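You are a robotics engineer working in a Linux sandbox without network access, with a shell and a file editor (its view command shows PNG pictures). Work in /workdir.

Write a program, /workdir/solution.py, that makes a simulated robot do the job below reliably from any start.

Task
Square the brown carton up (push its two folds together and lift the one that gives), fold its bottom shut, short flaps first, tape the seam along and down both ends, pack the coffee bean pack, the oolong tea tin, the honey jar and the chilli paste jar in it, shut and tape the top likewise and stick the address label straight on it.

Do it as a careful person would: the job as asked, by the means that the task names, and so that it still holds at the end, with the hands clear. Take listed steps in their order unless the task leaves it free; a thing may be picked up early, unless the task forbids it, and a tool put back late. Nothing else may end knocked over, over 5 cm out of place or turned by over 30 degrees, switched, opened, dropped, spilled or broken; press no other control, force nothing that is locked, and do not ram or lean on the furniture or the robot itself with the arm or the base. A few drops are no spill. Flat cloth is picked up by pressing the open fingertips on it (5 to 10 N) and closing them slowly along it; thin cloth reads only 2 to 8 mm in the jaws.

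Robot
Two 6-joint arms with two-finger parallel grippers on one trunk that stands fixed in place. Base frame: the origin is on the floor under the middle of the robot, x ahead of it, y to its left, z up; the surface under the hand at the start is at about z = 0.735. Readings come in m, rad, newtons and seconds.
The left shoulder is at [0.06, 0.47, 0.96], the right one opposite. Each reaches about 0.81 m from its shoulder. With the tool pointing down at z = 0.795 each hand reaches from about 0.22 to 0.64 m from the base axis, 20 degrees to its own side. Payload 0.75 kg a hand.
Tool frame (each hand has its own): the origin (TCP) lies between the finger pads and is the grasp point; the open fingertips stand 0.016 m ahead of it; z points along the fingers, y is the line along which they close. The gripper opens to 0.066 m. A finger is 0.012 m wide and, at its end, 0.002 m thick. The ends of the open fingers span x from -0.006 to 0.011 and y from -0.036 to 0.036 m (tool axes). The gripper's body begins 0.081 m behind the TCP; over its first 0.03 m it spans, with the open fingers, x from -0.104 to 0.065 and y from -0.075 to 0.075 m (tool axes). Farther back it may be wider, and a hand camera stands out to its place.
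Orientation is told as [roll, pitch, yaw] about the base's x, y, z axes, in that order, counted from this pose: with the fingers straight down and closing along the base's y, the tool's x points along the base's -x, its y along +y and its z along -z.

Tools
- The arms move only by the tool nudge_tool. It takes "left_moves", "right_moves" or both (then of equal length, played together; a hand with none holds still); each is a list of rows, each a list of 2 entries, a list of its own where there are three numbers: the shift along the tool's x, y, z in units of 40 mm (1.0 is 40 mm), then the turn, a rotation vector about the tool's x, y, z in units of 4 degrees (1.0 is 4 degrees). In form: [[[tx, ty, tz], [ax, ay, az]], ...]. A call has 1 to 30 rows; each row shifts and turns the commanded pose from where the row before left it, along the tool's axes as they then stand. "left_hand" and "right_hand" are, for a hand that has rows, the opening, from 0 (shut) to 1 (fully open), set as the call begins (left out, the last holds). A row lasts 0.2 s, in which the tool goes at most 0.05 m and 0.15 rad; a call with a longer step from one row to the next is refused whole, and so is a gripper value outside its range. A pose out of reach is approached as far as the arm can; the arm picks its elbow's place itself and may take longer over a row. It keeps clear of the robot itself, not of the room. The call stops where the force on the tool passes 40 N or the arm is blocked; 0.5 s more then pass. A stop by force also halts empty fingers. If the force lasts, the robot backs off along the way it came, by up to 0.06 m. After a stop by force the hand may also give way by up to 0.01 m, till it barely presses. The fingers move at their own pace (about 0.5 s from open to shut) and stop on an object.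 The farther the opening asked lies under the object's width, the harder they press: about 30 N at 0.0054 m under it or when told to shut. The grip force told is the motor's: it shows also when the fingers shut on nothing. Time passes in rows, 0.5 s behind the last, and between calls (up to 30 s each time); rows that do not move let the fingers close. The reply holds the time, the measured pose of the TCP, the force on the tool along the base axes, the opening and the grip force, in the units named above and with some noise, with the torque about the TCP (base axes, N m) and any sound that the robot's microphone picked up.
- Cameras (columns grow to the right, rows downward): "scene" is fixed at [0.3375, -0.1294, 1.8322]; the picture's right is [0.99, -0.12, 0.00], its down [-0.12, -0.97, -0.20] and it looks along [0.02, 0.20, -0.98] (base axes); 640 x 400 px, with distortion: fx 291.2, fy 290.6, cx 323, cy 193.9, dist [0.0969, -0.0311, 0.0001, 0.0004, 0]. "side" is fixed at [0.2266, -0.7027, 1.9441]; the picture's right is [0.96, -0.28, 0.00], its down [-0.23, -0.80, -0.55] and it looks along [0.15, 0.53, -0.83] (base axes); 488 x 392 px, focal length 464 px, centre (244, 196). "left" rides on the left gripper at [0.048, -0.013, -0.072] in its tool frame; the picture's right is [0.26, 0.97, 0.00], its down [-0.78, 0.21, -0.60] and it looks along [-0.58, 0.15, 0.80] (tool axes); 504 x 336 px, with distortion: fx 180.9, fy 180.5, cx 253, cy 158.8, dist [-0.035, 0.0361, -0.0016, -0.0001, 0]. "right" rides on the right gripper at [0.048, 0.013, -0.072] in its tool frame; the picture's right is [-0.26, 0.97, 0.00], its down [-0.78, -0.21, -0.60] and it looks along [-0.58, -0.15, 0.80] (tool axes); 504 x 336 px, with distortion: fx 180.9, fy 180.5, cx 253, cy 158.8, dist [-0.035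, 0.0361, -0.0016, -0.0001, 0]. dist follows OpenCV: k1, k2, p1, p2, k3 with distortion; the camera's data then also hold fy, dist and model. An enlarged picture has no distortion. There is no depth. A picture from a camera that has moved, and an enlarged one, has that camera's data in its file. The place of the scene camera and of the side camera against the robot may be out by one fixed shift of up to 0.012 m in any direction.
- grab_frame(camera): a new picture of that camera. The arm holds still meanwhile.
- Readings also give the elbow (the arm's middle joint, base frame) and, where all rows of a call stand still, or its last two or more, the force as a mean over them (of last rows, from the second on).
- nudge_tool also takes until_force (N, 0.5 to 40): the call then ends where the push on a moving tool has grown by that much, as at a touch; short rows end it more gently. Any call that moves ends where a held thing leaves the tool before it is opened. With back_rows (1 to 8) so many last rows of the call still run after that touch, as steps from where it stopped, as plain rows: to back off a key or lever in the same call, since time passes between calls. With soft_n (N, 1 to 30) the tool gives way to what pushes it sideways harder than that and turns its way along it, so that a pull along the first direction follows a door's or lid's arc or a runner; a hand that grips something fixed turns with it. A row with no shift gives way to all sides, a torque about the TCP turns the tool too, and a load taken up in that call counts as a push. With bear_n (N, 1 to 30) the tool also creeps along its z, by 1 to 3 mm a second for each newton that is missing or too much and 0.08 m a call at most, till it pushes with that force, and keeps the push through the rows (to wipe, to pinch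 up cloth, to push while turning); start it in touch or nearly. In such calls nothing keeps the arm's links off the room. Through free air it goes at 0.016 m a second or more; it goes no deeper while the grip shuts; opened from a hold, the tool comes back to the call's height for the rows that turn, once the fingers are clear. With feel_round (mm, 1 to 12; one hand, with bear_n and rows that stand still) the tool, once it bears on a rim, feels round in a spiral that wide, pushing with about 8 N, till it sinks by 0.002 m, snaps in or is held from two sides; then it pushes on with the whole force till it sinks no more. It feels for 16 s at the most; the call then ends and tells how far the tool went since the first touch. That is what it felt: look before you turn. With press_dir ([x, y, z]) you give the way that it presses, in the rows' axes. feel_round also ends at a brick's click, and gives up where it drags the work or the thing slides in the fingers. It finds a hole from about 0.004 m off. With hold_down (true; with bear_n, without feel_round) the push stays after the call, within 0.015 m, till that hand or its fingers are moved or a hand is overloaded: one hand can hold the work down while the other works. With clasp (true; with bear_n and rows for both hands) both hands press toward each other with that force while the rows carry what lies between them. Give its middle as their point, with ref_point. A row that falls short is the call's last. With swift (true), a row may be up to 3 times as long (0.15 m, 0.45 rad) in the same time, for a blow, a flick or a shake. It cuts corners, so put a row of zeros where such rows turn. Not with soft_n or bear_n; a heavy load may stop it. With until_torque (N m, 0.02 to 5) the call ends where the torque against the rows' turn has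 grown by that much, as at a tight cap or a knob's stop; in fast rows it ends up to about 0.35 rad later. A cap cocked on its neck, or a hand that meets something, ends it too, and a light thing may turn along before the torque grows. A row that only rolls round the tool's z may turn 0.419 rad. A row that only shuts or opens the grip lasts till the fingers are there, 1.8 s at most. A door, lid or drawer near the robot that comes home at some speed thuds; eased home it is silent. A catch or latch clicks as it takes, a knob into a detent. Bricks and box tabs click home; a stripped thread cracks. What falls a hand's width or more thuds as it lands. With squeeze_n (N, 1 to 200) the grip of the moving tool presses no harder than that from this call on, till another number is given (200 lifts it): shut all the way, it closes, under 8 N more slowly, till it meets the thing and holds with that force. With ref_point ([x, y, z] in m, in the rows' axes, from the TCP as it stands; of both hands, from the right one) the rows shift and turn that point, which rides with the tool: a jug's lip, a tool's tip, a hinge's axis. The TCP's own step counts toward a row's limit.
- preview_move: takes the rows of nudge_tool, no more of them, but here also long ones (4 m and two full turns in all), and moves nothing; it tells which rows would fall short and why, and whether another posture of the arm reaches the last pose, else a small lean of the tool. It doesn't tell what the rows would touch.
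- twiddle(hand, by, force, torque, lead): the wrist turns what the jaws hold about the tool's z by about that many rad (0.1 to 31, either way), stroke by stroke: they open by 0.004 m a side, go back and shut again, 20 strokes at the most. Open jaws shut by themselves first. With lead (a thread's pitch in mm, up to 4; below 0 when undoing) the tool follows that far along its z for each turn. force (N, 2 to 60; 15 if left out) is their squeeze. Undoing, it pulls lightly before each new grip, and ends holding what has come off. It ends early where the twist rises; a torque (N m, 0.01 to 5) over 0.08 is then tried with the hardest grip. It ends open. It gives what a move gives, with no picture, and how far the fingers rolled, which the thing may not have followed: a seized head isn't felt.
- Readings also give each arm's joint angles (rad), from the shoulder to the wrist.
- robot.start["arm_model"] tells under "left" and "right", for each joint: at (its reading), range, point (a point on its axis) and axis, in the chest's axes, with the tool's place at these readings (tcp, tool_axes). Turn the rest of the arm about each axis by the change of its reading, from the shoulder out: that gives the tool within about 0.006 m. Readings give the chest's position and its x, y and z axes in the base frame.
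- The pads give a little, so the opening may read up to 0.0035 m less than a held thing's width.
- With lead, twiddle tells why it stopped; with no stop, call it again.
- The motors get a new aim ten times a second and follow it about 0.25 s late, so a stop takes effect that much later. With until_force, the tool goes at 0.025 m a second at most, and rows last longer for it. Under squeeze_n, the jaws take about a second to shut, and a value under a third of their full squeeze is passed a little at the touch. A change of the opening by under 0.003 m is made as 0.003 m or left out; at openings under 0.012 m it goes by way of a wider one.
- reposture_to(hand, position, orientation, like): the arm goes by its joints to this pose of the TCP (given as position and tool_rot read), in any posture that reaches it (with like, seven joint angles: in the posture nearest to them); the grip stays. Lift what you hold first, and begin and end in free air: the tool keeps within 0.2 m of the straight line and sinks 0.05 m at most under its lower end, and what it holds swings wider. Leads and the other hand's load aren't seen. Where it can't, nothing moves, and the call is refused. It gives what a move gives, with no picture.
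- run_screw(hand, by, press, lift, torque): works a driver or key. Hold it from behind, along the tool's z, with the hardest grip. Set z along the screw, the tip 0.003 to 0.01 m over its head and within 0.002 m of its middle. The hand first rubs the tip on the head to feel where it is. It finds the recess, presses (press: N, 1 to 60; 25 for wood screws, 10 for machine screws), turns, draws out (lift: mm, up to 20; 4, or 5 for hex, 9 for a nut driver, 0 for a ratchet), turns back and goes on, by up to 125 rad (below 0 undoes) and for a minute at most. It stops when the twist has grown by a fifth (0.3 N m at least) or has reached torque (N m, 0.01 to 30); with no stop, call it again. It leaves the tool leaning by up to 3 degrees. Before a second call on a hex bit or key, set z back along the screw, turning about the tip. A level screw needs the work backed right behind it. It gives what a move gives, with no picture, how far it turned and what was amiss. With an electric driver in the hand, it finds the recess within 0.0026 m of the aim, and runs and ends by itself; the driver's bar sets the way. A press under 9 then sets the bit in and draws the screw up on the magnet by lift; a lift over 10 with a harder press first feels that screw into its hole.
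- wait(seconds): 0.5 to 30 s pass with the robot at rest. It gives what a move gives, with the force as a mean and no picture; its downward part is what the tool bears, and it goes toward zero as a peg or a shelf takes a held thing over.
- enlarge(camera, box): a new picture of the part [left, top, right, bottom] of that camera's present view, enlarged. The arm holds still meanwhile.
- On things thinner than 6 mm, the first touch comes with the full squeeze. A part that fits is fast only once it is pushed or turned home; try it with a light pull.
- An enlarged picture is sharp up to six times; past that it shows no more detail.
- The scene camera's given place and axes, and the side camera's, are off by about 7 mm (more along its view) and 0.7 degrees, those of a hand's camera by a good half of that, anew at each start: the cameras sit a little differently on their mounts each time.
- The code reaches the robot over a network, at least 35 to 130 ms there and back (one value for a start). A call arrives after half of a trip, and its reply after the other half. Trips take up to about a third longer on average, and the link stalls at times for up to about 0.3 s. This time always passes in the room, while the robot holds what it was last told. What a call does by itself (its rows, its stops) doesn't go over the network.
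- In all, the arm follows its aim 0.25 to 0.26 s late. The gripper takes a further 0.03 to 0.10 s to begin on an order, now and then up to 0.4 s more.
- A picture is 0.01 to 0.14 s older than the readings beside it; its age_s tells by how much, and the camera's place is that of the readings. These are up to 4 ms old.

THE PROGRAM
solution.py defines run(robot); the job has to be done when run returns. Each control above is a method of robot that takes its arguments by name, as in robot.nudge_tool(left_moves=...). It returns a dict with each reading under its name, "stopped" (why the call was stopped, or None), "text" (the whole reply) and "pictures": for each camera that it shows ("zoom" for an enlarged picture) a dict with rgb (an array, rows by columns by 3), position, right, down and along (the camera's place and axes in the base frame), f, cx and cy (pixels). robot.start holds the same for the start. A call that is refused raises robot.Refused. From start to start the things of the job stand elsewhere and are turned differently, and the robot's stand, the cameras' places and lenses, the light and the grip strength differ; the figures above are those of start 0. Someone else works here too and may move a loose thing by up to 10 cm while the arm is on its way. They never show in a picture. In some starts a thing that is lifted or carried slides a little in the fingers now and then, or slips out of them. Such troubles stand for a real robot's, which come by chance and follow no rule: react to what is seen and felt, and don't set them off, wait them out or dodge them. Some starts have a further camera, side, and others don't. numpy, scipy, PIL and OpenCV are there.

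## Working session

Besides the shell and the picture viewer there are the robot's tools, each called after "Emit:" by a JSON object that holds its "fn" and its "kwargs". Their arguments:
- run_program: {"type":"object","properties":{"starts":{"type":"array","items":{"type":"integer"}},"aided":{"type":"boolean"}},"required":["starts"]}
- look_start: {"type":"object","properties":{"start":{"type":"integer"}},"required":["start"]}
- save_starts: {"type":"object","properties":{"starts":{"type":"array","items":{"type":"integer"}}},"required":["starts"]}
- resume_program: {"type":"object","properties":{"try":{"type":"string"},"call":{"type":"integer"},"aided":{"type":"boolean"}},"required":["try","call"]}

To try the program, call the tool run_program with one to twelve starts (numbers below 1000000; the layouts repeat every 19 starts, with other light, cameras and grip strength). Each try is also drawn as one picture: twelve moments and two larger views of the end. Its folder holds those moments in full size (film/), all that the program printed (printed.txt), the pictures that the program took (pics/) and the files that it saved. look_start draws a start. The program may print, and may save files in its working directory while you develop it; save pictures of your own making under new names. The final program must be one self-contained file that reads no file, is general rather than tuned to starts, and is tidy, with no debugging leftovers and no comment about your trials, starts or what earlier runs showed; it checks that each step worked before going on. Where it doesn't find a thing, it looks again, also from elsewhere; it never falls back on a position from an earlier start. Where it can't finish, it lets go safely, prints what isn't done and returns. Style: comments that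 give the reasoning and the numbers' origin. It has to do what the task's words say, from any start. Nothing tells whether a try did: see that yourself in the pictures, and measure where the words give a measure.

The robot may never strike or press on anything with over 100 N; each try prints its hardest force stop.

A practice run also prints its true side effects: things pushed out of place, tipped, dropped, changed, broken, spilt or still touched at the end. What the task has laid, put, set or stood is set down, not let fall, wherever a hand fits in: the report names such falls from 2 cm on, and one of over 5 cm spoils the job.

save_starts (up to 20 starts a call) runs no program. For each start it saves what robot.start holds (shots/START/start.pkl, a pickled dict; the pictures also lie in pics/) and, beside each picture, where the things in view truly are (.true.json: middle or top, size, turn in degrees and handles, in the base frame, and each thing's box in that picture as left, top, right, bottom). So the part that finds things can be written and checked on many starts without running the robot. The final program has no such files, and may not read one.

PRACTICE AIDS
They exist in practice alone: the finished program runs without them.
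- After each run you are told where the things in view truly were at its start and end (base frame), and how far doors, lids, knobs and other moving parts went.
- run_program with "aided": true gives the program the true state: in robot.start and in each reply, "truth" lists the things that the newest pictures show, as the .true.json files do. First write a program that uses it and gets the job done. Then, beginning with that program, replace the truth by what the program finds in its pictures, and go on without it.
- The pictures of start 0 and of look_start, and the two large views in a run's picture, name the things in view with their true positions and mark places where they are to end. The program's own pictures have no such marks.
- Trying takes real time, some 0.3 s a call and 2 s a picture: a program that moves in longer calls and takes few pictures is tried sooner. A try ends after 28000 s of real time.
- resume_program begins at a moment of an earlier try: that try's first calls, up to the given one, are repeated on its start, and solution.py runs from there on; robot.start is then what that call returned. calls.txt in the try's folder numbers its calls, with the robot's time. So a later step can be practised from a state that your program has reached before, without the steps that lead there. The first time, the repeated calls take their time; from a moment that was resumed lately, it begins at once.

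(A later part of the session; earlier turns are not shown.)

```bash
cd /workdir && cat src/b_rig.py
```

```text
# -------------------------------------------------------------------- motion

# The soft joints come to rest short of their command: by their friction, against the way they last moved, and by
# their sag. Both are added to the command beforehand. The figures are command minus reading in free moves; at the
# shoulder they grow with the lever (m) on which the arm's weight hangs.
FRICTION = vec(0.15, 0.5, 0.4, 0.1, 0.2, 0.1) * DEG
SAG = vec(0, 0, 0.2, 0, 0, 0) * DEG
FRICTION_PER_LEVER = vec(0, 1.4, 0, 0, 0, 0) * DEG
SAG_PER_LEVER = vec(0, 2.2, 0, 0, 0, 0) * DEG
MAX_OPENING = 0.066


# For planning, a hand is a set of balls [x, y, z, radius] in tool axes, after the task's figures and the hand cameras'
# pictures: one finger (counted from its pad), then the rail, the two camera housings, the motor and the wrist.
FINGER_BALLS = np.array([[0, 0.002, 0.012, 0.005], [0, 0.004, 0, 0.008], [0, 0.009, -0.02, 0.014],
                         [0, 0.014, -0.045, 0.02], [0, 0.016, -0.065, 0.022]])
HAND_BALLS = np.array([[0, y, -0.088, 0.026] for y in (-0.054, -0.018, 0.018, 0.054)] + [
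    [0.05, 0, -0.08, 0.022], [-0.045, 0, -0.115, 0.025], [-0.082, 0, -0.125, 0.032],
    [0, 0, -0.125, 0.04], [0, 0, -0.165, 0.036], [0, 0, -0.2, 0.04]])
NO_BALLS = np.zeros((0, 4))


def balls_at(pose, balls):
    return np.c_[pose[0] + balls[:, :3] @ pose[1].T, balls[:, 3]]


def ball_gap(a, b):
    return float((np.linalg.norm(a[:, None, :3] - b[None, :, :3], axis=2) - a[:, None, 3] - b[None, :, 3]).min())


class Room:
    """The things to keep clear of, as boxes (pose, half sizes) by name."""

    def __init__(self):
        self.boxes = {}
        self.put("table", vec(0.6, 0, TABLE - 0.2), np.eye(3), vec(0.8, 1.5, 0.2))
        self.put("platform", vec(-0.08, 0, 0.8), np.eye(3), vec(0.25, 0.7, 0.08))       # the plate that bears the arms
        self.put("mast", vec(-0.2, 0, 1.2), np.eye(3), vec(0.1, 0.2, 0.5))

    def put(self, name, centre, axes, half):
        self.boxes[name] = centre, axes, half

    def gaps(self, balls, skip=()):
        """For balls of any array shape: the distance of each from the nearest box."""
        out = np.inf
        for name, (centre, axes, half) in self.boxes.items():
            if name not in skip:
                d = np.abs((balls[..., :3] - centre) @ axes) - half
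                out = np.minimum(out, np.linalg.norm(np.maximum(d, 0), axis=-1) + np.minimum(d.max(-1), 0))
        return out - balls[..., 3]


class Arm:
    """What is known of one arm. True joint angles are the readings plus `offset`."""

    def __init__(self, hand, reading):
        self.hand = hand
        self.offset = np.zeros(6)
        self.base = np.zeros(3)         # by how much the shoulder stands off its given place
        self.trim = np.zeros((6, 2))    # for each joint: the bias and the friction that it shows beyond the figures
        self.doubt = np.tile(np.diag([0.4 * DEG, 0.15 * DEG]) ** 2, (6, 1, 1))     # and their covariance
        self.load = NO_BALLS            # what the hand carries
        self.restart(reading)

    def restart(self, reading):
        """At the start and after a stop the robot's commanded pose is the measured one."""
        self.goal = reading             # the joint readings that are aimed at
        self.command = forward(self.hand, reading)      # copy of the robot's commanded pose, from which its rows count
        self.way = np.zeros(6)          # -1..1 for each joint: the side of its friction that it leans on
        self.doubt[:, 0, 0] += (0.3 * DEG) ** 2

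    def aim(self, q):
        """Makes q the goal and returns the pose to command for it."""
        self.way = np.clip(self.way + np.clip((q - self.goal) / (0.06 * DEG), -1, 1), -1, 1)
        self.doubt[:, 0, 0] += (0.07 * DEG) ** 2 * np.abs(q - self.goal).max() / DEG / 3
        self.goal = q
        elbow, wrist, (tcp, _) = links(self.hand, q)
        lever = (0.5 * elbow + 0.5 * wrist + 0.25 * tcp - 1.25 * SHOULDER[self.hand]) @ rot_z(SIGN[self.hand] * q[0])[:, 0]
        friction = FRICTION + FRICTION_PER_LEVER * lever + self.trim[:, 1]
        return forward(self.hand, q + friction * self.way - SAG - SAG_PER_LEVER * lever + self.trim[:, 0])

    def learn(self, reading, before):
        """A Kalman step on the trim, from the joints that were sliding in a free move or fell short of their goal."""
        for j, miss in enumerate(np.clip(self.goal - reading, -1.5 * DEG, 1.5 * DEG)):
            way = self.way[j]
            if abs(way) == 1 and (miss * way > 0 or (reading[j] - before[j]) * way > 0.2 * DEG):
                seen = self.doubt[j] @ vec(1, way)
                gain = seen / (seen @ vec(1, way) + (0.12 * DEG) ** 2)
                self.trim[j] += gain * miss
                self.doubt[j] += np.diag([(0.08 * DEG) ** 2, 0]) - np.outer(gain, seen)

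    def tool(self, q):
        """The true pose of the tool at the joint readings q."""
        return shifted(forward(self.hand, q + self.offset), self.base)

    def postures(self, pose):
        return [q - self.offset for q in postures(self.hand, shifted(pose, -self.base))]

    def solve(self, pose, near):
        """Joint readings for a true pose, in the posture nearest to `near`; None if there is none."""
        return min(self.postures(pose), key=lambda q: np.abs(q - near).sum(), default=None)

    def track(self, poses, start):
        """Joint readings along closely spaced poses; None where the arm cannot follow them without a jump."""
        out = []
        for pose in poses:
            q = self.solve(pose, start)
            if q is None or slack(q) < 0.04 or np.abs(q - start).max() > 0.7:
                return None
            out.append(q)
            start = q
        return out

    @staticmethod
    def sweep(start, end):
        """Closely spaced joint readings from start to end, each joint turning its own way.

        Rows tell only the tool's pose, which does not fix the forearm's roll while the wrist is straight. So that roll
        waits there, the hand's roll standing in for it, and the straight wrist itself is stepped over in one row."""
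        track = np.linspace(start, end, 400)
        share = np.cumsum(np.clip(np.abs(track[:, 4]) - 0.1, 0.001, 0.4))
        late = start[3] + (end[3] - start[3]) * (share - share[0]) / (share[-1] - share[0]) - track[:, 3]
        track += np.outer(late, vec(0, 0, 0, 1, 0, -1))
        kept = [start]
        for q in track[np.abs(track[:, 4]) > 0.045]:
            if np.abs(q - kept[-1]).max() > 0.085 or abs(q[4]) < 0.05 < abs(kept[-1][4]) or q[4] * kept[-1][4] < 0:
                kept.append(q)
        return np.array(kept[1:] + [end])

    def balls(self, q, opening):
        """Hand, load and forearm at the joint readings q."""
        elbow, wrist, tool = links(self.hand, q + self.offset)
        finger = FINGER_BALLS + vec(0, opening / 2, 0, 0)
        forearm = [[*(wrist + (elbow - wrist) * t), 0.04] for t in (0.2, 0.4, 0.6, 0.8, 1.0)]
        return np.r_[balls_at(tool, np.r_[finger, finger * vec(1, -1, 1, 1), HAND_BALLS, self.load]), forearm] + [*self.base, 0]


class Rig:
    """Moves both arms in true coordinates and keeps the newest readings."""

    def __init__(self, robot):
        self.robot = robot
        self.room = Room()
        self.reading = robot.start
        self.arms = {hand: Arm(hand, self.joints(hand)) for hand in HANDS}
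        self.before = {hand: self.joints(hand) for hand in HANDS}      # the joints before the last call

    def joints(self, hand):
        """The joint readings, made to agree with the TCP's position, which is read five times as finely."""
        q = np.delete(vec(*self.reading[hand + "_joint angles"]), 2)
        near = [p for p in postures(hand, (vec(*self.reading[hand + "_position"]), forward(hand, q)[1]))
                if np.abs(p - q).max() < 2 * DEG]
        return near[0] if near else q

    def pose(self, hand):
        """Where the tool truly is."""
        return self.arms[hand].tool(self.joints(hand))

    def goal(self, hand):
        """Where the tool was last sent."""
        return self.arms[hand].tool(self.arms[hand].goal)

    def width(self, hand):
        return self.reading[hand + "_width"]

    def force(self, hand):
        return vec(*self.reading[hand + "_ft_force"])

    def send(self, commands, opening=None, **options):
        """Plays commanded poses as rows, 30 to a call. Returns False if the robot stopped or fell short."""
        commands = self.sample(commands, 0.048, 0.145, {hand: self.arms[hand].command for hand in commands})
        count = len(next(iter(commands.values())))
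        for first in range(0, count, 30):
            call = dict(options)
            for hand, poses in commands.items():
                arm, rows = self.arms[hand], []
                for pose in poses[first:first + 30]:
                    shift, turn = compose(invert(arm.command), pose)
                    rows.append([(shift / 0.04).tolist(), (rotvec(turn) / (4 * DEG)).tolist()])
                    arm.command = pose
                call[hand + "_moves"] = rows
                if opening and hand in opening:
                    call[hand + "_hand"] = float(np.clip(opening[hand] / MAX_OPENING, 0, 1))
            self.before.update({hand: self.joints(hand) for hand in commands})
            self.reading = self.robot.nudge_tool(**call)
            log_move(self, commands)  # DEV
            if self.reading["stopped"] or "out of reach" in self.reading["text"]:
                for hand in commands:
                    self.arms[hand].restart(self.joints(hand))
                return False
        return True

    def follow(self, tracks, opening=None, **options):
        """Plays tracks of joint readings."""
        return self.send({hand: [self.arms[hand].aim(q) for q in track] for hand, track in tracks.items()},
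                         opening, **options)

    def sample(self, routes, step, turn, starts=None):
        """Cuts routes (lists of poses, equally long for both hands) into steps that the hands take together."""
        out = {hand: [starts[hand] if starts else self.goal(hand)] for hand in routes}
        for i in range(len(next(iter(routes.values())))):
            legs = {hand: (out[hand][-1], route[i]) for hand, route in routes.items()}
            n = int(np.ceil(max(max(norm(b[0] - a[0]) / step, norm(rotvec(a[1].T @ b[1])) / turn, 0.5)
                                for a, b in legs.values())))
            for hand, (a, b) in legs.items():
                out[hand] += [between(a, b, (k + 1) / n) for k in range(n)]
        return {hand: poses[1:] for hand, poses in out.items()}

    def plan(self, hand, route, step=0.03, turn=0.15):
        """The track of joint readings along a route, or None. Of two wrist postures with slack, the nearer is taken."""
        arm = self.arms[hand]
        poses = route[:1] + self.sample({hand: route[1:]}, step, turn, {hand: route[0]})[hand]
        tracks = [arm.track(poses, q) for q in arm.postures(route[0])]
        return max((t for t in tracks if t), default=None,
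                   key=lambda t: min(0.3, *map(slack, t)) - 0.02 * np.abs(t[0] - arm.goal).sum())

    def move(self, routes, step=0.025, turn=0.11, opening=None, **options):
        """Takes one or both tools in straight lines through the given poses; step and turn are per 0.2 s row."""
        routes = {hand: route if isinstance(route, list) else [route] for hand, route in routes.items()}
        tracks = {}
        for hand, poses in self.sample(routes, step, turn).items():
            tracks[hand] = self.arms[hand].track(poses, self.arms[hand].goal)
            if tracks[hand] is None:
                raise Trouble(f"the {hand} arm cannot reach along the way it needs")
        return self.follow(tracks, opening, **options)

    def miss(self, hand, point=vec(0, 0, TIP)):
        """From where that point of the tool was sent to where it is."""
        return place(self.pose(hand), point) - place(self.goal(hand), point)

    def settle(self, *hands, point=vec(0, 0, TIP), within=0.0015, rounds=4):
        """In free air: learns from what is left between goal and reading, and works it off at that point of the tool.

        A hand that still misses by 4 mm leans on something. What it has learnt is then dropped, and False returned."""
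        trims = {hand: self.arms[hand].trim.copy() for hand in hands}
        for left in range(rounds, -1, -1):
            tracks = {}
            for hand in hands:
                arm, q = self.arms[hand], self.joints(hand)
                arm.learn(q, self.before[hand])
                self.before[hand] = q
                if left and np.abs(self.miss(hand, point)).max() > within:
                    miss = arm.goal - q
                    arm.way = np.where(np.abs(miss) > 0.07 * DEG, np.sign(miss), 0.5 * arm.way)
                    tracks[hand] = [arm.goal] * 2
            if not tracks or not self.follow(tracks):
                break
            hands = tuple(tracks)
        held = [hand for hand in trims if norm(self.miss(hand, point)) > 0.004]
        for hand in held:
            self.arms[hand].trim = trims[hand]
        return not held

    def grip(self, opening, rows=3, **options):
        """Sets the openings (m) while the arms stand still."""
        return self.send({hand: [self.arms[hand].command] * rows for hand in opening}, opening, **options)

    def swing(self, hand, q, point=None):
        """Goes evenly by the joints to the joint readings q: unlike a straight move, this can pass the straight wrist.

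        With a `point` of the tool, the first three joints bend the way so that this point goes straight."""
        arm = self.arms[hand]
        for _ in range(3):
            track = arm.sweep(arm.goal, q)
            if point is not None:
                line = np.linspace(place(arm.tool(arm.goal), point), place(arm.tool(q), point), len(track) + 1)
                for p, target in zip(track, line[1:]):
                    p[:3] = least_squares(lambda x: place(arm.tool(np.r_[x, p[3:]]), point) - target, p[:3]).x
            if self.follow({hand: track}) and np.abs(self.joints(hand) - q).max() < 0.3:
                return
            # Rows tell only the tool's pose: the robot has stalled at the straight wrist, or has bent it the other way.
            pose = arm.aim(q)
            try:
                self.reading = self.robot.reposture_to(
                    hand=hand, position=pose[0].tolist(), like=np.insert(q, 2, 0.0).tolist(),
                    orientation=Rotation.from_matrix(pose[1] @ DOWN).as_euler("xyz").tolist())
                log_move(self, [hand], 'reposture')  # DEV
                if not self.reading["stopped"] and np.abs(self.joints(hand) - q).max() < 0.3:
                    arm.command = pose
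                    return
                arm.restart(self.joints(hand))
            except self.robot.Refused:
                P('   REFUSED reposture', hand, q, self.joints(hand))  # DEV
                arm.goal = self.joints(hand)
        raise Trouble(f"the {hand} arm does not get into the posture it needs")

    # ------------------------------------------------------------ planning

    def gaps(self, hand, track, skip=(), opening=None):
        """For each posture of a track: how far the arm is from the room's things and, unless skipped, the other arm."""
        opening = self.width(hand) if opening is None else opening
        balls = np.array([self.arms[hand].balls(q, opening) for q in track])
        gaps = self.room.gaps(balls, skip).min(axis=1)
        other = other_hand(hand)
        if other not in skip:
            there = self.arms[other].balls(self.arms[other].goal, self.width(other))
            gaps = np.minimum(gaps, [ball_gap(b, there) for b in balls])
        return gaps

    def merit(self, hand, route, skip=(), opening=None):
        """(merit, track) of a route. 1 is 0.22 rad of slack and 12 mm of room or more; under 0 it does not work."""
        track = self.plan(hand, route)
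        if track is None:
            return -9.0, None
        return min(min(map(slack, track)) / 0.22, self.gaps(hand, track, skip, opening).min() / 0.012, 1.0), track

    def choose(self, options, routes_of, what, skip=(), opening=None):
        """The first option whose routes ({hand: poses}) have full merit, else the best; with its routes and tracks."""
        best = 0.0, None
        for option in options:
            routes, tracks, worst = routes_of(option), {}, 1.0
            for hand, route in routes.items():
                if worst > best[0]:
                    merit, tracks[hand] = self.merit(hand, route, tuple(skip) + tuple(routes), opening)
                    worst = min(worst, merit)
            if worst > best[0]:
                best = worst, (option, routes, tracks)
            if worst == 1.0:
                break
        log_choice(what, best)  # DEV
        if best[1] is None:
            raise Trouble(f"there is no room or reach to {what}")
        return best[1]

    def travel(self, hand, q, skip=()):
        """Takes a hand through free air to the joint readings q: straight if it can, else by the joints and round."""
        arm = self.arms[hand]
        start, end = self.goal(hand), arm.tool(q)
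        ends = self.gaps(hand, [arm.goal, q], skip)

        def margin(track):
            # 30 mm of room are wanted, less near an end that has less itself.
            at = np.array([arm.tool(p)[0] for p in track])
            wanted = np.minimum(0.03, np.minimum(ends[0] + 0.3 * np.linalg.norm(at - start[0], axis=1),
                                                 ends[1] + 0.3 * np.linalg.norm(at - end[0], axis=1)))
            return (self.gaps(hand, track, skip) - wanted).min()

        line = arm.track(self.sample({hand: [end]}, 0.035, 0.12)[hand], arm.goal)
        if line and np.abs(line[-1] - q).max() < 0.01 and min(map(slack, line)) > min(0.2, slack(q), slack(arm.goal)) - 0.02 \
                and margin(line) > -0.004:
            self.follow({hand: line})
            return
        best = -0.02, None
        for stops in self.detours(hand, q):
            legs = zip([arm.goal] + stops, stops)
            value = margin([p for a, b in legs for p in arm.sweep(a, b)])
            if value > best[0]:
                best = value, stops
            if value > -0.004:
                break
        if best[1] is None:
            raise Trouble(f"the {hand} arm finds no free way")
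        for stop in best[1]:
            self.swing(hand, stop)

    def detours(self, hand, q):
        """Lists of stops that end at q, the short ones first: none, then over the start, over the end and over both."""
        arm = self.arms[hand]

        def over(p):
            pose = arm.tool(p)
            home = unit((SHOULDER[hand] - pose[0]) * vec(1, 1, 0))
            found = [arm.solve(shifted(pose, Z * up + home * back), p)
                     for up, back in ((0.08, 0), (0.08, 0.08), (0.16, 0.05), (0.16, 0.15), (0.25, 0.15), (0.04, 0.2))]
            return [f for f in found if f is not None and slack(f) > 0.04]

        first, last = over(arm.goal), over(q)
        ways = [[q]] + [[p, q] for p in first + last] + [[a, b, q] for a in first for b in last]
        return sorted(ways, key=lambda way: len(way) + np.abs(np.diff([arm.goal] + way, axis=0))[:, :3].sum())

    def enter(self, options, routes_of, what, skip=(), opening=None):
        """Chooses among routes and takes the hands to their first poses; returns the option and its routes."""
        option, routes, tracks = self.choose(options, routes_of, what, skip, opening)
        if opening is not None and any(abs(self.width(hand) - opening) > 0.004 for hand in routes):
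            self.grip({hand: opening for hand in routes}, rows=1)
        for hand, track in tracks.items():
            self.travel(hand, track[0])
        return option, routes
```

```bash
cd /workdir && cat src/d_steps.py
```

```text
# --------------------------------------------------------------------- steps

POINT = vec(0, 0, TIP)
LONG, WIDE, HALF_HIGH, CARD, FLAP = 0.1118, 0.0768, 0.051, 0.0035, 0.076
SIDE = {"left": 1, "right": -1}
ROLLS = ((1, 1), (-1, -1), (1, -1), (-1, 1))
ROLLER, ROLLER_RADIUS = vec(0.1055, -0.0612, 0), 0.012
GUN_GRASP = vec(-0.073, -0.026, 0.004), rot_z(np.pi) @ DOWN
GUN_BALLS = np.array([[0.027 * np.cos(a), 0.027 * np.sin(a), 0, 0.027] for a in np.arange(8) * np.pi / 4]
                     + [[u, -0.026, 0, 0.022] for u in (-0.11, -0.145, -0.175)]
                     + [[0.07, -0.035, 0, 0.025], [0.1, -0.055, 0, 0.022]])
GOODS = {"coffee bean pack": (0.052, 0.036, 0.078, -0.088), "chilli paste jar": (0.052, 0.052, 0.05, -0.041),
         "honey jar": (0.048, 0.048, 0.062, 0.012), "oolong tea tin": (0.05, 0.05, 0.072, 0.073)}


def aimed(head, dip, roll):
    return axes_zx(rot_z(head * DEG) @ rot_y(dip * DEG) @ X, roll * Z)


def tip_at(frame, axes, at):
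    return compose(frame, posed(axes, POINT, at))


def hinge(out):
    return out * vec(WIDE, LONG, 0) - Z * 0.005 * abs(out[1])


def on_flap(out, angle, r, off=0.005):
    c, s = np.cos(angle * DEG), np.sin(angle * DEG)
    return hinge(out) + (Z * c - out * s) * r + (Z * s + out * c) * off


def with_flap(out, angle, pose):
    turn = rot(np.cross(out, Z) * angle * DEG)
    return hinge(out) + turn @ (pose[0] - hinge(out)), turn @ pose[1]


def drawn_back(pose, distance):
    return shifted(pose, -pose[1][:, 2] * distance)


def flap_push(top, out, head, along, roll, angles, steepest=50):
    return [tip_at(top, aimed(head, np.clip(28 + a / 4, 28, steepest), roll),
                   on_flap(out, a, 0.06 - 0.008 * np.clip(a / 90, 0, 1)) + along) for a in angles]


class Job:
    def __init__(self, rig, eyes):
        self.rig, self.eyes = rig, eyes

    def standing(self, flaps=FLAP):
        top = self.eyes.standing()
        high = top[0][2] + flaps
        self.rig.room.put("carton", vec(*top[0][:2], (high + TABLE) / 2), top[1], vec(0.08, 0.115, (high - TABLE) / 2))
        return top

    def begin(self, options, routes_of, what, opening, skip=("carton",)):
        option, routes = self.rig.enter(options, routes_of, what, skip, opening)
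        self.rig.settle(*routes, rounds=3)
        return option, routes

    def play(self, routes, first, last=None, **how):
        return self.rig.move({hand: route[first:last] for hand, route in routes.items()}, **how)

    def fold_short(self, start=-25):
        top = self.standing()

        def routes_of(rolls):
            return {hand: flap_push(top, Y * side, -90 * side, 0, roll, (start, 0, 30, 60, 90, 97, 70, 25), 45)
                    for (hand, side), roll in zip(SIDE.items(), rolls)}

        _, routes = self.begin(ROLLS, routes_of, "fold the short flaps", 0)
        self.play(routes, 1, 6, step=0.01)
        self.eyes.note("short")  # DEV
        self.play(routes, 6, step=0.015)

    def fold_long(self):
        rig, top = self.rig, self.standing()

        def fork(angle, roll):
            return posed(aimed(90, 45, roll), POINT, on_flap(-Y, angle, 0.035, 0.006) + X * WIDE)

        def routes_of(rolls):
            left = [tip_at(top, aimed(-90, 45, rolls[0]), on_flap(Y, a, 0.05, 0.006) - X * 0.03) for a in (-10, 36, 66, 93)]
            right = [shifted(fork(-10, rolls[1]), -Y * 0.03)] + [fork(a, rolls[1]) for a in (30, 60, 87)]
            return {"left": left, "right": [compose(top, p) for p in right + [with_flap(X, 40, right[-1])]]}

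        rolls, routes = self.begin(ROLLS, routes_of, "take the far flap", 0.025)
        rig.grip({"left": 0}, rows=1)
        self.play(routes, 1, 4, step=0.008)
        rig.settle(*HANDS, rounds=2)
        self.eyes.note("forked")  # DEV
        rig.grip({"right": 0})

        def turned(*angles):
            return [compose(top, with_flap(X, a, fork(87, rolls[1]))) for a in angles]

        rig.move({"right": turned(10, 20, 30, 41)}, step=0.005, turn=0.06)
        self.eyes.note("forty")  # DEV
        rig.move({"left": shifted(rig.goal("left"), top[1] @ vec(-0.01, 0.08, 0.05))}, step=0.015)
        self.eyes.note("left off")  # DEV

        def near(option):
            return {"left": flap_push(top, -X, option[0], -Y * 0.055, option[1], (-25, 0, 25, 50, 70, 90))}

        _, routes = self.begin([(head, roll) for head in (-50, -60, -40) for roll in (-1, 1)], near, "fold the near flap", 0,
                               ("carton", "right"))
        self.play(routes, 1, 4, step=0.008)
        self.eyes.note("near 50")  # DEV
        self.play(routes, 4, step=0.008)
        rig.move({"left": shifted(rig.goal("left"), -Z * 0.02)}, step=0.008)
        self.eyes.note("near shut")  # DEV
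        rig.move({"right": turned(25, 10)}, step=0.008)
        rig.grip({"right": 0.022}, rows=2)
        rig.move({"right": drawn_back(rig.goal("right"), 0.09)}, step=0.012)
        self.eyes.note("right out")  # DEV

        def far(option):
            return {"right": flap_push(top, X, option[0], -Y * 0.088, option[1], (-22, 0, 25, 50, 70, 90, 100))}

        _, pushed = self.begin([(head, roll) for head in (110, 100, 90, 80) for roll in (-1, 1)], far, "fold the far flap", 0,
                               ("carton", "left"))
        self.play(pushed, 1, step=0.008)
        self.eyes.note("far shut")  # DEV
        rig.move({"left": routes["left"][:2:-1], "right": pushed["right"][5:2:-1]}, step=0.012)
        rig.move({hand: shifted(rig.goal(hand), Z * 0.05 + Y * side * 0.05) for hand, side in SIDE.items()})

    def hold(self):
        top = self.standing(0.05)

        def routes_of(option):
            on = tip_at(top, aimed(-90, *option), vec(0, 0.072, CARD))
            return {"left": [shifted(on, Z * 0.075), shifted(on, -Z * 0.018)]}

        _, routes = self.begin([(dip, roll) for dip in (55, 48) for roll in (1, -1)], routes_of, "hold the flaps", MAX_OPENING)
        self.play(routes, 1, step=0.008)

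    def take_gun(self):
        rig = self.rig
        self.gun_place = self.eyes.gun_on_table()
        at = compose(self.gun_place, GUN_GRASP)
        self.begin([0], lambda _: {"right": [shifted(at, Z * 0.07), at]}, "take the gun", 0.045, ("gun",))
        rig.move({"right": at}, step=0.012)
        rig.settle("right")
        rig.grip({"right": 0}, rows=5)
        rig.move({"right": [shifted(at, Z * 0.04), shifted(at, Z * 0.16)]}, step=0.015)
        del rig.room.boxes["gun"]
        self.feel_gun()

    def feel_gun(self):
        self.grasp = self.eyes.gun_in_hand()
        self.rig.arms["right"].load = balls_at(invert(self.grasp), GUN_BALLS)

    def return_gun(self):
        rig = self.rig
        droop = np.arctan2(self.grasp[1][0, 2], -self.grasp[1][2, 2])
        nose = vec(ROLLER[0] + ROLLER_RADIUS, 0, -0.029)

        def down(angle):
            at = nose + rot_y(angle) @ (self.grasp[0] * vec(1, 1, 0) + Z * GUN_GRASP[0][2] - nose)
            return compose(self.gun_place, (at, GUN_GRASP[1]))

        self.begin([0], lambda _: {"right": [shifted(down(droop), Z * 0.04)] * 2}, "put the gun back", None, ())
        rig.move({"right": [down(droop * t) for t in (1, 0.75, 0.5, 0.25, 0.05)]}, step=0.01)
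        rig.move({"right": shifted(down(0), -Z * 0.002)}, step=0.004)
        self.eyes.note("gun down")  # DEV
        rig.grip({"right": 0.045})
        rig.arms["right"].load = NO_BALLS
        rig.move({"right": shifted(rig.goal("right"), Z * 0.1)})
        self.eyes.gun_on_table()

    def strip(self):
        rig, top = self.rig, self.standing(CARD)
        wall = -(LONG + CARD / 2 + ROLLER_RADIUS)

        def gun(s, z, lean):
            u = -Z * np.cos(lean * DEG) - Y * np.sin(lean * DEG)
            return compose(top, compose(posed(np.c_[u, np.cross(u, X), -X], ROLLER, vec(0, s, z + CARD)), self.grasp))

        def up_the_wall(lean):
            return {"right": [gun(wall - 0.025, -0.035, lean), gun(wall + 0.014, -0.035, lean), gun(wall, 0.03, lean)]}

        def along_the_top(lean):
            return {"right": [gun(-0.104, 0.03, lean), gun(-0.104, 0, lean), gun(0.025, 0, lean - 5)]}

        lean, _ = self.begin((-56, -50, -62), up_the_wall, "tape the wall", None, ("carton", "table", "left"))
        self.feel_gun()
        rig.move({"right": gun(wall - 0.01, -0.035, lean)}, step=0.012)
        rig.settle("right", rounds=2)
        rig.move({"right": gun(wall + 0.014, -0.035, lean)}, step=0.005)
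        self.eyes.note("on wall")  # DEV
        rig.move({"right": gun(wall + 0.014, 0.003, lean)}, step=0.005)
        rig.move({"right": [gun(wall - 0.006, 0.0, lean), gun(wall - 0.004, 0.03, lean)]}, step=0.01)
        lean, _, tracks = rig.choose((-5, 5, -15), along_the_top, "tape the top", ("carton", "left"))
        rig.swing("right", tracks["right"][0], place(invert(self.grasp), ROLLER))
        self.feel_gun()
        rig.move({"right": gun(-0.104, 0.022, lean)})
        rig.settle("right", rounds=2)
        self.eyes.note("over top")  # DEV
        rig.move({"right": gun(-0.104, ROLLER_RADIUS - 0.018, lean)}, step=0.005)
        rig.move({"right": gun(0.025, ROLLER_RADIUS - 0.018, lean - 5)}, step=0.006)
        self.eyes.note("rolled")  # DEV
        rig.move({"right": [gun(0.01, 0.04, lean - 5), gun(-0.1, 0.1, lean - 5)]}, step=0.012)
        self.feel_gun()
        rig.move({"left": shifted(rig.goal("left"), Z * 0.09 + Y * 0.03)}, step=0.015)

    def push(self, top, touches, angle, shift=vec(0, 0, 0), opening=0):
        """Two fingertips on the walls, each at (wall's normal, place along it), slide the carton and turn it by angle."""
        touches = sorted(touches, key=lambda t: -(rot_z(angle / 2) @ top[1] @ (t[0] * vec(WIDE, LONG, 0) + t[1]))[1])

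        def tips(t, gap, up, dip, rolls):
            axes = rot_z(angle * t) @ top[1]
            swivel = heading(axes[:, 0]) / DEG if opening else 0
            return {hand: posed(aimed(swivel - 90 * side, dip, roll), POINT, top[0] + shift * t + Z * up + axes @ (
                        along + out * (vec(WIDE, LONG, 0) + CARD / 2 + gap + 0.005 + 0.007 * abs((axes @ out)[0]))))
                    for (hand, side), roll, (out, along) in zip(SIDE.items(), rolls, touches)}

        def routes_of(option):
            stops = [(0, 0.012, 0.04), (0, 0.012, -0.018)] + [(t, 0, -0.018) for t in np.linspace(0, 1, 9)]
            poses = [tips(*stop, *option) for stop in stops + [(1, 0.012, -0.018), (1, 0.015, 0.04)]]
            return {hand: [p[hand] for p in poses] for hand in HANDS}

        _, routes = self.begin([(dip, rolls) for dip in (55, 45, 36, 28) for rolls in ROLLS], routes_of, "move the carton", opening)
        self.play(routes, 1, 3, step=0.015)
        self.play(routes, 3, step=0.012)

    def turn(self, top, out, angle, shift):
        along = np.cross(Z, out) * np.sign(angle) * (0.06 if out[0] else 0.045)
        self.push(top, [(out, along), (-out, -along)], angle, shift)

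    def turn_round(self, to):
        top = self.standing(CARD)
        self.turn(top, X, 100 * DEG - heading(top[1][:, 0]), (to[0] - top[0]) * (X + Y))
        self.eyes.expect((vec(*to[0][:2], top[0][2]), rot_z(100 * DEG)))
        top = self.standing(CARD)
        self.turn(top, Y, wrap(np.pi + heading(to[1][:, 0]) - heading(top[1][:, 0])), (to[0] - top[0]) * (X + Y))
        self.eyes.expect((vec(*to[0][:2], top[0][2]), to[1]))

    def shove(self, to, flaps):
        for _ in range(4):
            top = self.standing(flaps)
            off, askew = (to[0] - top[0]) * vec(1, 1, 0), heading(to[1][:, 0]) - heading(top[1][:, 0])
            if abs(askew) > 25 * DEG:
                self.turn(top, Y, askew, off)
            elif abs(off[1]) > 0.015 or abs(askew) > 6 * DEG:
                self.push(top, [(Y, 0 * X), (-Y, 0 * X)], askew, off * Y, MAX_OPENING)
            elif abs(off[0]) > 0.015:
                out = -np.sign(off[0]) * X
                self.push(top, [(out, Y * 0.08), (out, -Y * 0.08)], askew, off * X)
            else:
                return top
        return self.standing(flaps)

    def lying(self):
        top = self.eyes.lying()
        self.rig.room.put("carton", place(top, Z * (FLAP / 2 - HALF_HIGH)), top[1], vec(0.08, 0.115, HALF_HIGH + FLAP / 2))
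        return top

    def lay_down(self, at):
        """Takes the carton, which stands on its top flaps, by its end walls and lays it down, those flaps to the robot."""
        rig, top = self.rig, self.standing(CARD)
        pivot = vec(-0.058, 0, -0.026)
        edge = vec(WIDE + CARD / 2, 0, -2 * HALF_HIGH - FLAP)
        start, end = place(top, edge) * vec(1, 1, 0), vec(at[0] - HALF_HIGH - FLAP, at[1], 0)

        def hands(angle, gap, up, roll):
            t = min(angle / 55, 1)
            axes = rot_z(heading(top[1][:, 0]) * (1 - t))
            middle = start + (end - start) * t + Z * (TABLE + up) + axes @ rot_y(angle * DEG) @ (pivot - edge)
            return {hand: tip_at((middle, axes), axes_zx(-Y * side - Z * np.tan(6 * DEG), rot_y((angle + roll) * DEG) @ X),
                                 Y * side * (LONG + CARD / 2 + 0.001 + gap)) for hand, side in SIDE.items()}

        def routes_of(roll):
            stops = [(0, 0.025, 0.03), (0, 0.008, 0), (0, -0.009, 0)] + [(a, -0.009, 0.006) for a in (5, 15, 25, 35, 45, 55)]
            stops += [(a, -0.009, 0.002) for a in (65, 75, 85)] + [(90, -0.009, -0.002), (90, 0.012, 0), (90, 0.02, 0.08)]
            return {hand: [hands(*stop, roll)[hand] for stop in stops] for hand in HANDS}

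        _, routes = self.begin((0, 30, 45, -30), routes_of, "lay the carton down", 0)
        self.play(routes, 1, 2, step=0.015)
        rig.settle(*HANDS, rounds=2)
        self.play(routes, 2, 3, step=0.005)
        self.play(routes, 3, 9, step=0.008, turn=0.06)
        self.eyes.note("55")  # DEV
        self.play(routes, 9, 13, step=0.008, turn=0.06)
        self.eyes.note("90")  # DEV
        self.play(routes, 13)

    def pinches(self, top, lean, across, rolls, back=0.0, angle=0):
        """Both hands at the short flaps; the fingers lean toward -x of the carton and the flaps are turned by angle."""
        z = -Z * np.cos(lean * DEG) - X * np.sin(lean * DEG)
        return {hand: compose(top, with_flap(Y * side, angle, (vec(across, side * LONG, 0.046) - z * back, axes_zy(z, roll * Y))))
                for (hand, side), roll in zip(SIDE.items(), rolls)}

    def stand_up(self, height, x):
        """Pinches the short flaps of the lying carton and stands it up, those flaps on top at `height`."""
        rig, top = self.rig, self.lying()

        def carried(t, end, clear=0.018):
            c, s = np.cos(t * np.pi / 2), np.sin(t * np.pi / 2)
            at, axes = between(top, end, t)
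            return vec(*at[:2], TABLE + (WIDE + CARD / 2) * c + (height - TABLE) * s + clear), axes

        def routes_of(option):
            lean, short, rolls = option
            end = vec(x - short, top[0][1], height), rot_z(heading(top[1][:, 1]) - np.pi / 2)
            stops = [(top, 0.06), (top, 0)] + [(carried(t, end), 0) for t in np.linspace(0, 1, 9)]
            poses = [self.pinches(box, lean, 0.022, rolls, back) for box, back in stops + [(shifted(end, -Z * 0.001), 0)]]
            poses += [self.pinches(end, 0, 0, rolls, back) for back in (0.02, 0.055)]
            return {hand: [p[hand] for p in poses] for hand in HANDS}

        options = [(lean, short, rolls) for short in (0, 0.02, 0.04, 0.06) for lean in (27, 35, 20, 43) for rolls in ROLLS[:2]]
        _, routes = self.begin(options, routes_of, "stand the carton up", 0.035)
        self.play(routes, 1, 2, step=0.012)
        rig.settle(*HANDS)
        rig.grip({hand: 0 for hand in HANDS})
        self.eyes.note("pinched")  # DEV
        self.play(routes, 2, 11, step=0.015, turn=0.07)
        self.eyes.note("air")  # DEV
        self.play(routes, 11, 12, step=0.004)
        rig.grip({hand: 0.025 for hand in HANDS})
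        self.play(routes, 12, step=0.015)

    def carry(self, to, splay=0):
        """Carries the open carton by its short flaps to the pose `to`, and bends them outward if asked."""
        rig, top = self.rig, self.standing()

        def routes_of(option):
            lean, rolls = option
            stops = [(top, 0.055, 0), (top, 0, 0), (shifted(top, Z * 0.012), 0, 0), (shifted(to, Z * 0.012), 0, 0), (to, 0, 0)]
            stops += [(to, 0, splay * t) for t in (0.25, 0.5, 0.75, 1, 0.75, 0.55)] + [(to, 0.06, splay * 0.55)]
            poses = [self.pinches(box, lean, 0, rolls, back, angle) for box, back, angle in stops]
            return {hand: [p[hand] for p in poses] for hand in HANDS}

        _, routes = self.begin([(lean, rolls) for lean in (-20, -30, -10, -40) for rolls in ROLLS[:2]], routes_of, "carry the carton", 0.03)
        self.play(routes, 1, 2, step=0.012)
        rig.settle(*HANDS, rounds=2)
        rig.grip({hand: 0 for hand in HANDS})
        self.play(routes, 2, 4, step=0.012)
        self.play(routes, 4, 9, step=0.006, turn=0.07)
        self.eyes.note("splayed")  # DEV
        self.play(routes, 9, 11, step=0.008)
        rig.grip({hand: 0.025 for hand in HANDS})
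        self.play(routes, 11, step=0.015)

    def bend_long(self, start, end):
        """Two fingertips push the long flaps from the angle `start` to `end`; the pushes cancel, so the carton stays."""
        top, sense = self.standing(), np.sign(start - end)

        def routes_of(option):
            dip, rolls = option
            arc = [(a, 0.06) for a in np.r_[start + 18 * sense, np.linspace(start, end, 5), np.linspace(end, start, 4)[1:3]]]
            return {hand: [shifted(tip_at(top, aimed(-90 * side, dip, roll), on_flap(X * side, a, r, -0.007 * sense) + Y * side * 0.004), Z * up)
                           for (a, r), up in zip([arc[0]] + arc + [arc[-1]], [0.045] + [0] * len(arc) + [0.06])]
                    for (hand, side), roll in zip(SIDE.items(), rolls)}

        _, routes = self.begin([(dip, rolls) for dip in (50, 42) for rolls in ROLLS], routes_of, "bend the long flaps", 0)
        self.play(routes, 1, 7, step=0.008)
        self.eyes.note("bent")  # DEV
        self.play(routes, 7, step=0.012)

    def park(self, *hands):
        rig = self.rig
        for hand in hands:
            side = SIDE[hand]
            rig.enter((0, 0.8, -0.8), lambda yaw: {hand: [(vec(0.24, 0.62 * side, 1.13), rot_z(yaw * side) @ DOWN)] * 2}, "park")

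    def opened(self):
        """Enters the open carton into the room as its walls and splayed flaps."""
        room, top = self.rig.room, self.eyes.standing()
        room.boxes.pop("carton", None)
        for i, out in enumerate((X, -X, Y, -Y)):
            along = Y * LONG if out[0] else X * WIDE
            half = along + np.abs(out) * CARD / 2
            room.put(f"wall {i}", *compose(top, (hinge(out) - Z * HALF_HIGH, np.eye(3))), half + Z * HALF_HIGH)
            room.put(f"flap {i}", *compose(top, with_flap(out, -26 if out[0] else -32, (hinge(out) + Z * FLAP / 2, np.eye(3)))),
                     half + Z * FLAP / 2)
        return top

    def pack(self, name):
        rig, top = self.rig, self.opened()
        item = self.eyes.good(name)
        width, length, height = GOODS[name][:3]
        slot = GOODS[name][3]
        floor = TABLE + 0.008 - top[0][2]
        grasp = vec(0, 0, height - 0.017)
        slide = 0.0 if slot > 0.05 else 0.011

        def routes_of(option):
            tilt, roll, yaw = option

            def tool(frame, at, least=-90):
                axes = axes_zx(rot_x(-max(tilt, least) * DEG) @ -Z, roll * Y)
                return compose(frame, posed(axes, vec(0, 0, TIP - 0.004), at + grasp))

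            here = item[0], item[1] @ rot_z(yaw * DEG)
            over = min(slot + 0.08, 0.05)
            way = [tool(here, Z * up) for up in (0.05, 0, 0.095)]
            way += [tool((0.6 * here[0] * (X + Y) + 0.4 * top[0] * (X + Y) + Z * top[0][2], between(here, top, 0.5)[1]), Z * 0.085)]
            way += [tool(top, vec(0, over + 0.07, 0.085), 15), tool(top, vec(0, over, 0.08), 20), tool(top, vec(0, slot + slide, -0.01), 0)]
            way += [tool(top, vec(0, t, floor + up)) for t, up in (
                (slot + slide, 0.045), (slot + slide, 0.004), (slot, 0.003), (slot, -0.001), (slot, 0.03))]
            return {"left": way + [tool(top, vec(0, over, 0.03), 15)]}

        yaws = range(0, 360, 30) if width == length else (0, 180)
        options = [(tilt, roll, yaw) for tilt in (10, 20, 0, 30, -12) for roll in (1, -1) for yaw in yaws]
        _, routes = self.begin(options, routes_of, "pack the " + name, width + 0.012, (name, "right"))
        if DRY and hasattr(self, 'only'): return  # DEV
        self.play(routes, 1, 2, step=0.012)
        rig.settle("left", rounds=2)
        rig.grip({"left": 0}, rows=5, squeeze_n=15)
        self.play(routes, 2, 3, step=0.015)
        self.eyes.note("lifted")  # DEV
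        self.play(routes, 3, 7, step=0.018)
        rig.settle("left", rounds=3)
        self.play(routes, 7, 10, step=0.008)
        rig.settle("left", rounds=1)
        self.play(routes, 10, 11, step=0.002)
        self.eyes.note("down")  # DEV
        rig.grip({"left": width + 0.008}, squeeze_n=200)
        self.play(routes, 11, step=0.012)
        rig.room.put(name, place(top, vec(0, slot, floor + height / 2)), top[1], vec(width, length, height) / 2)
```

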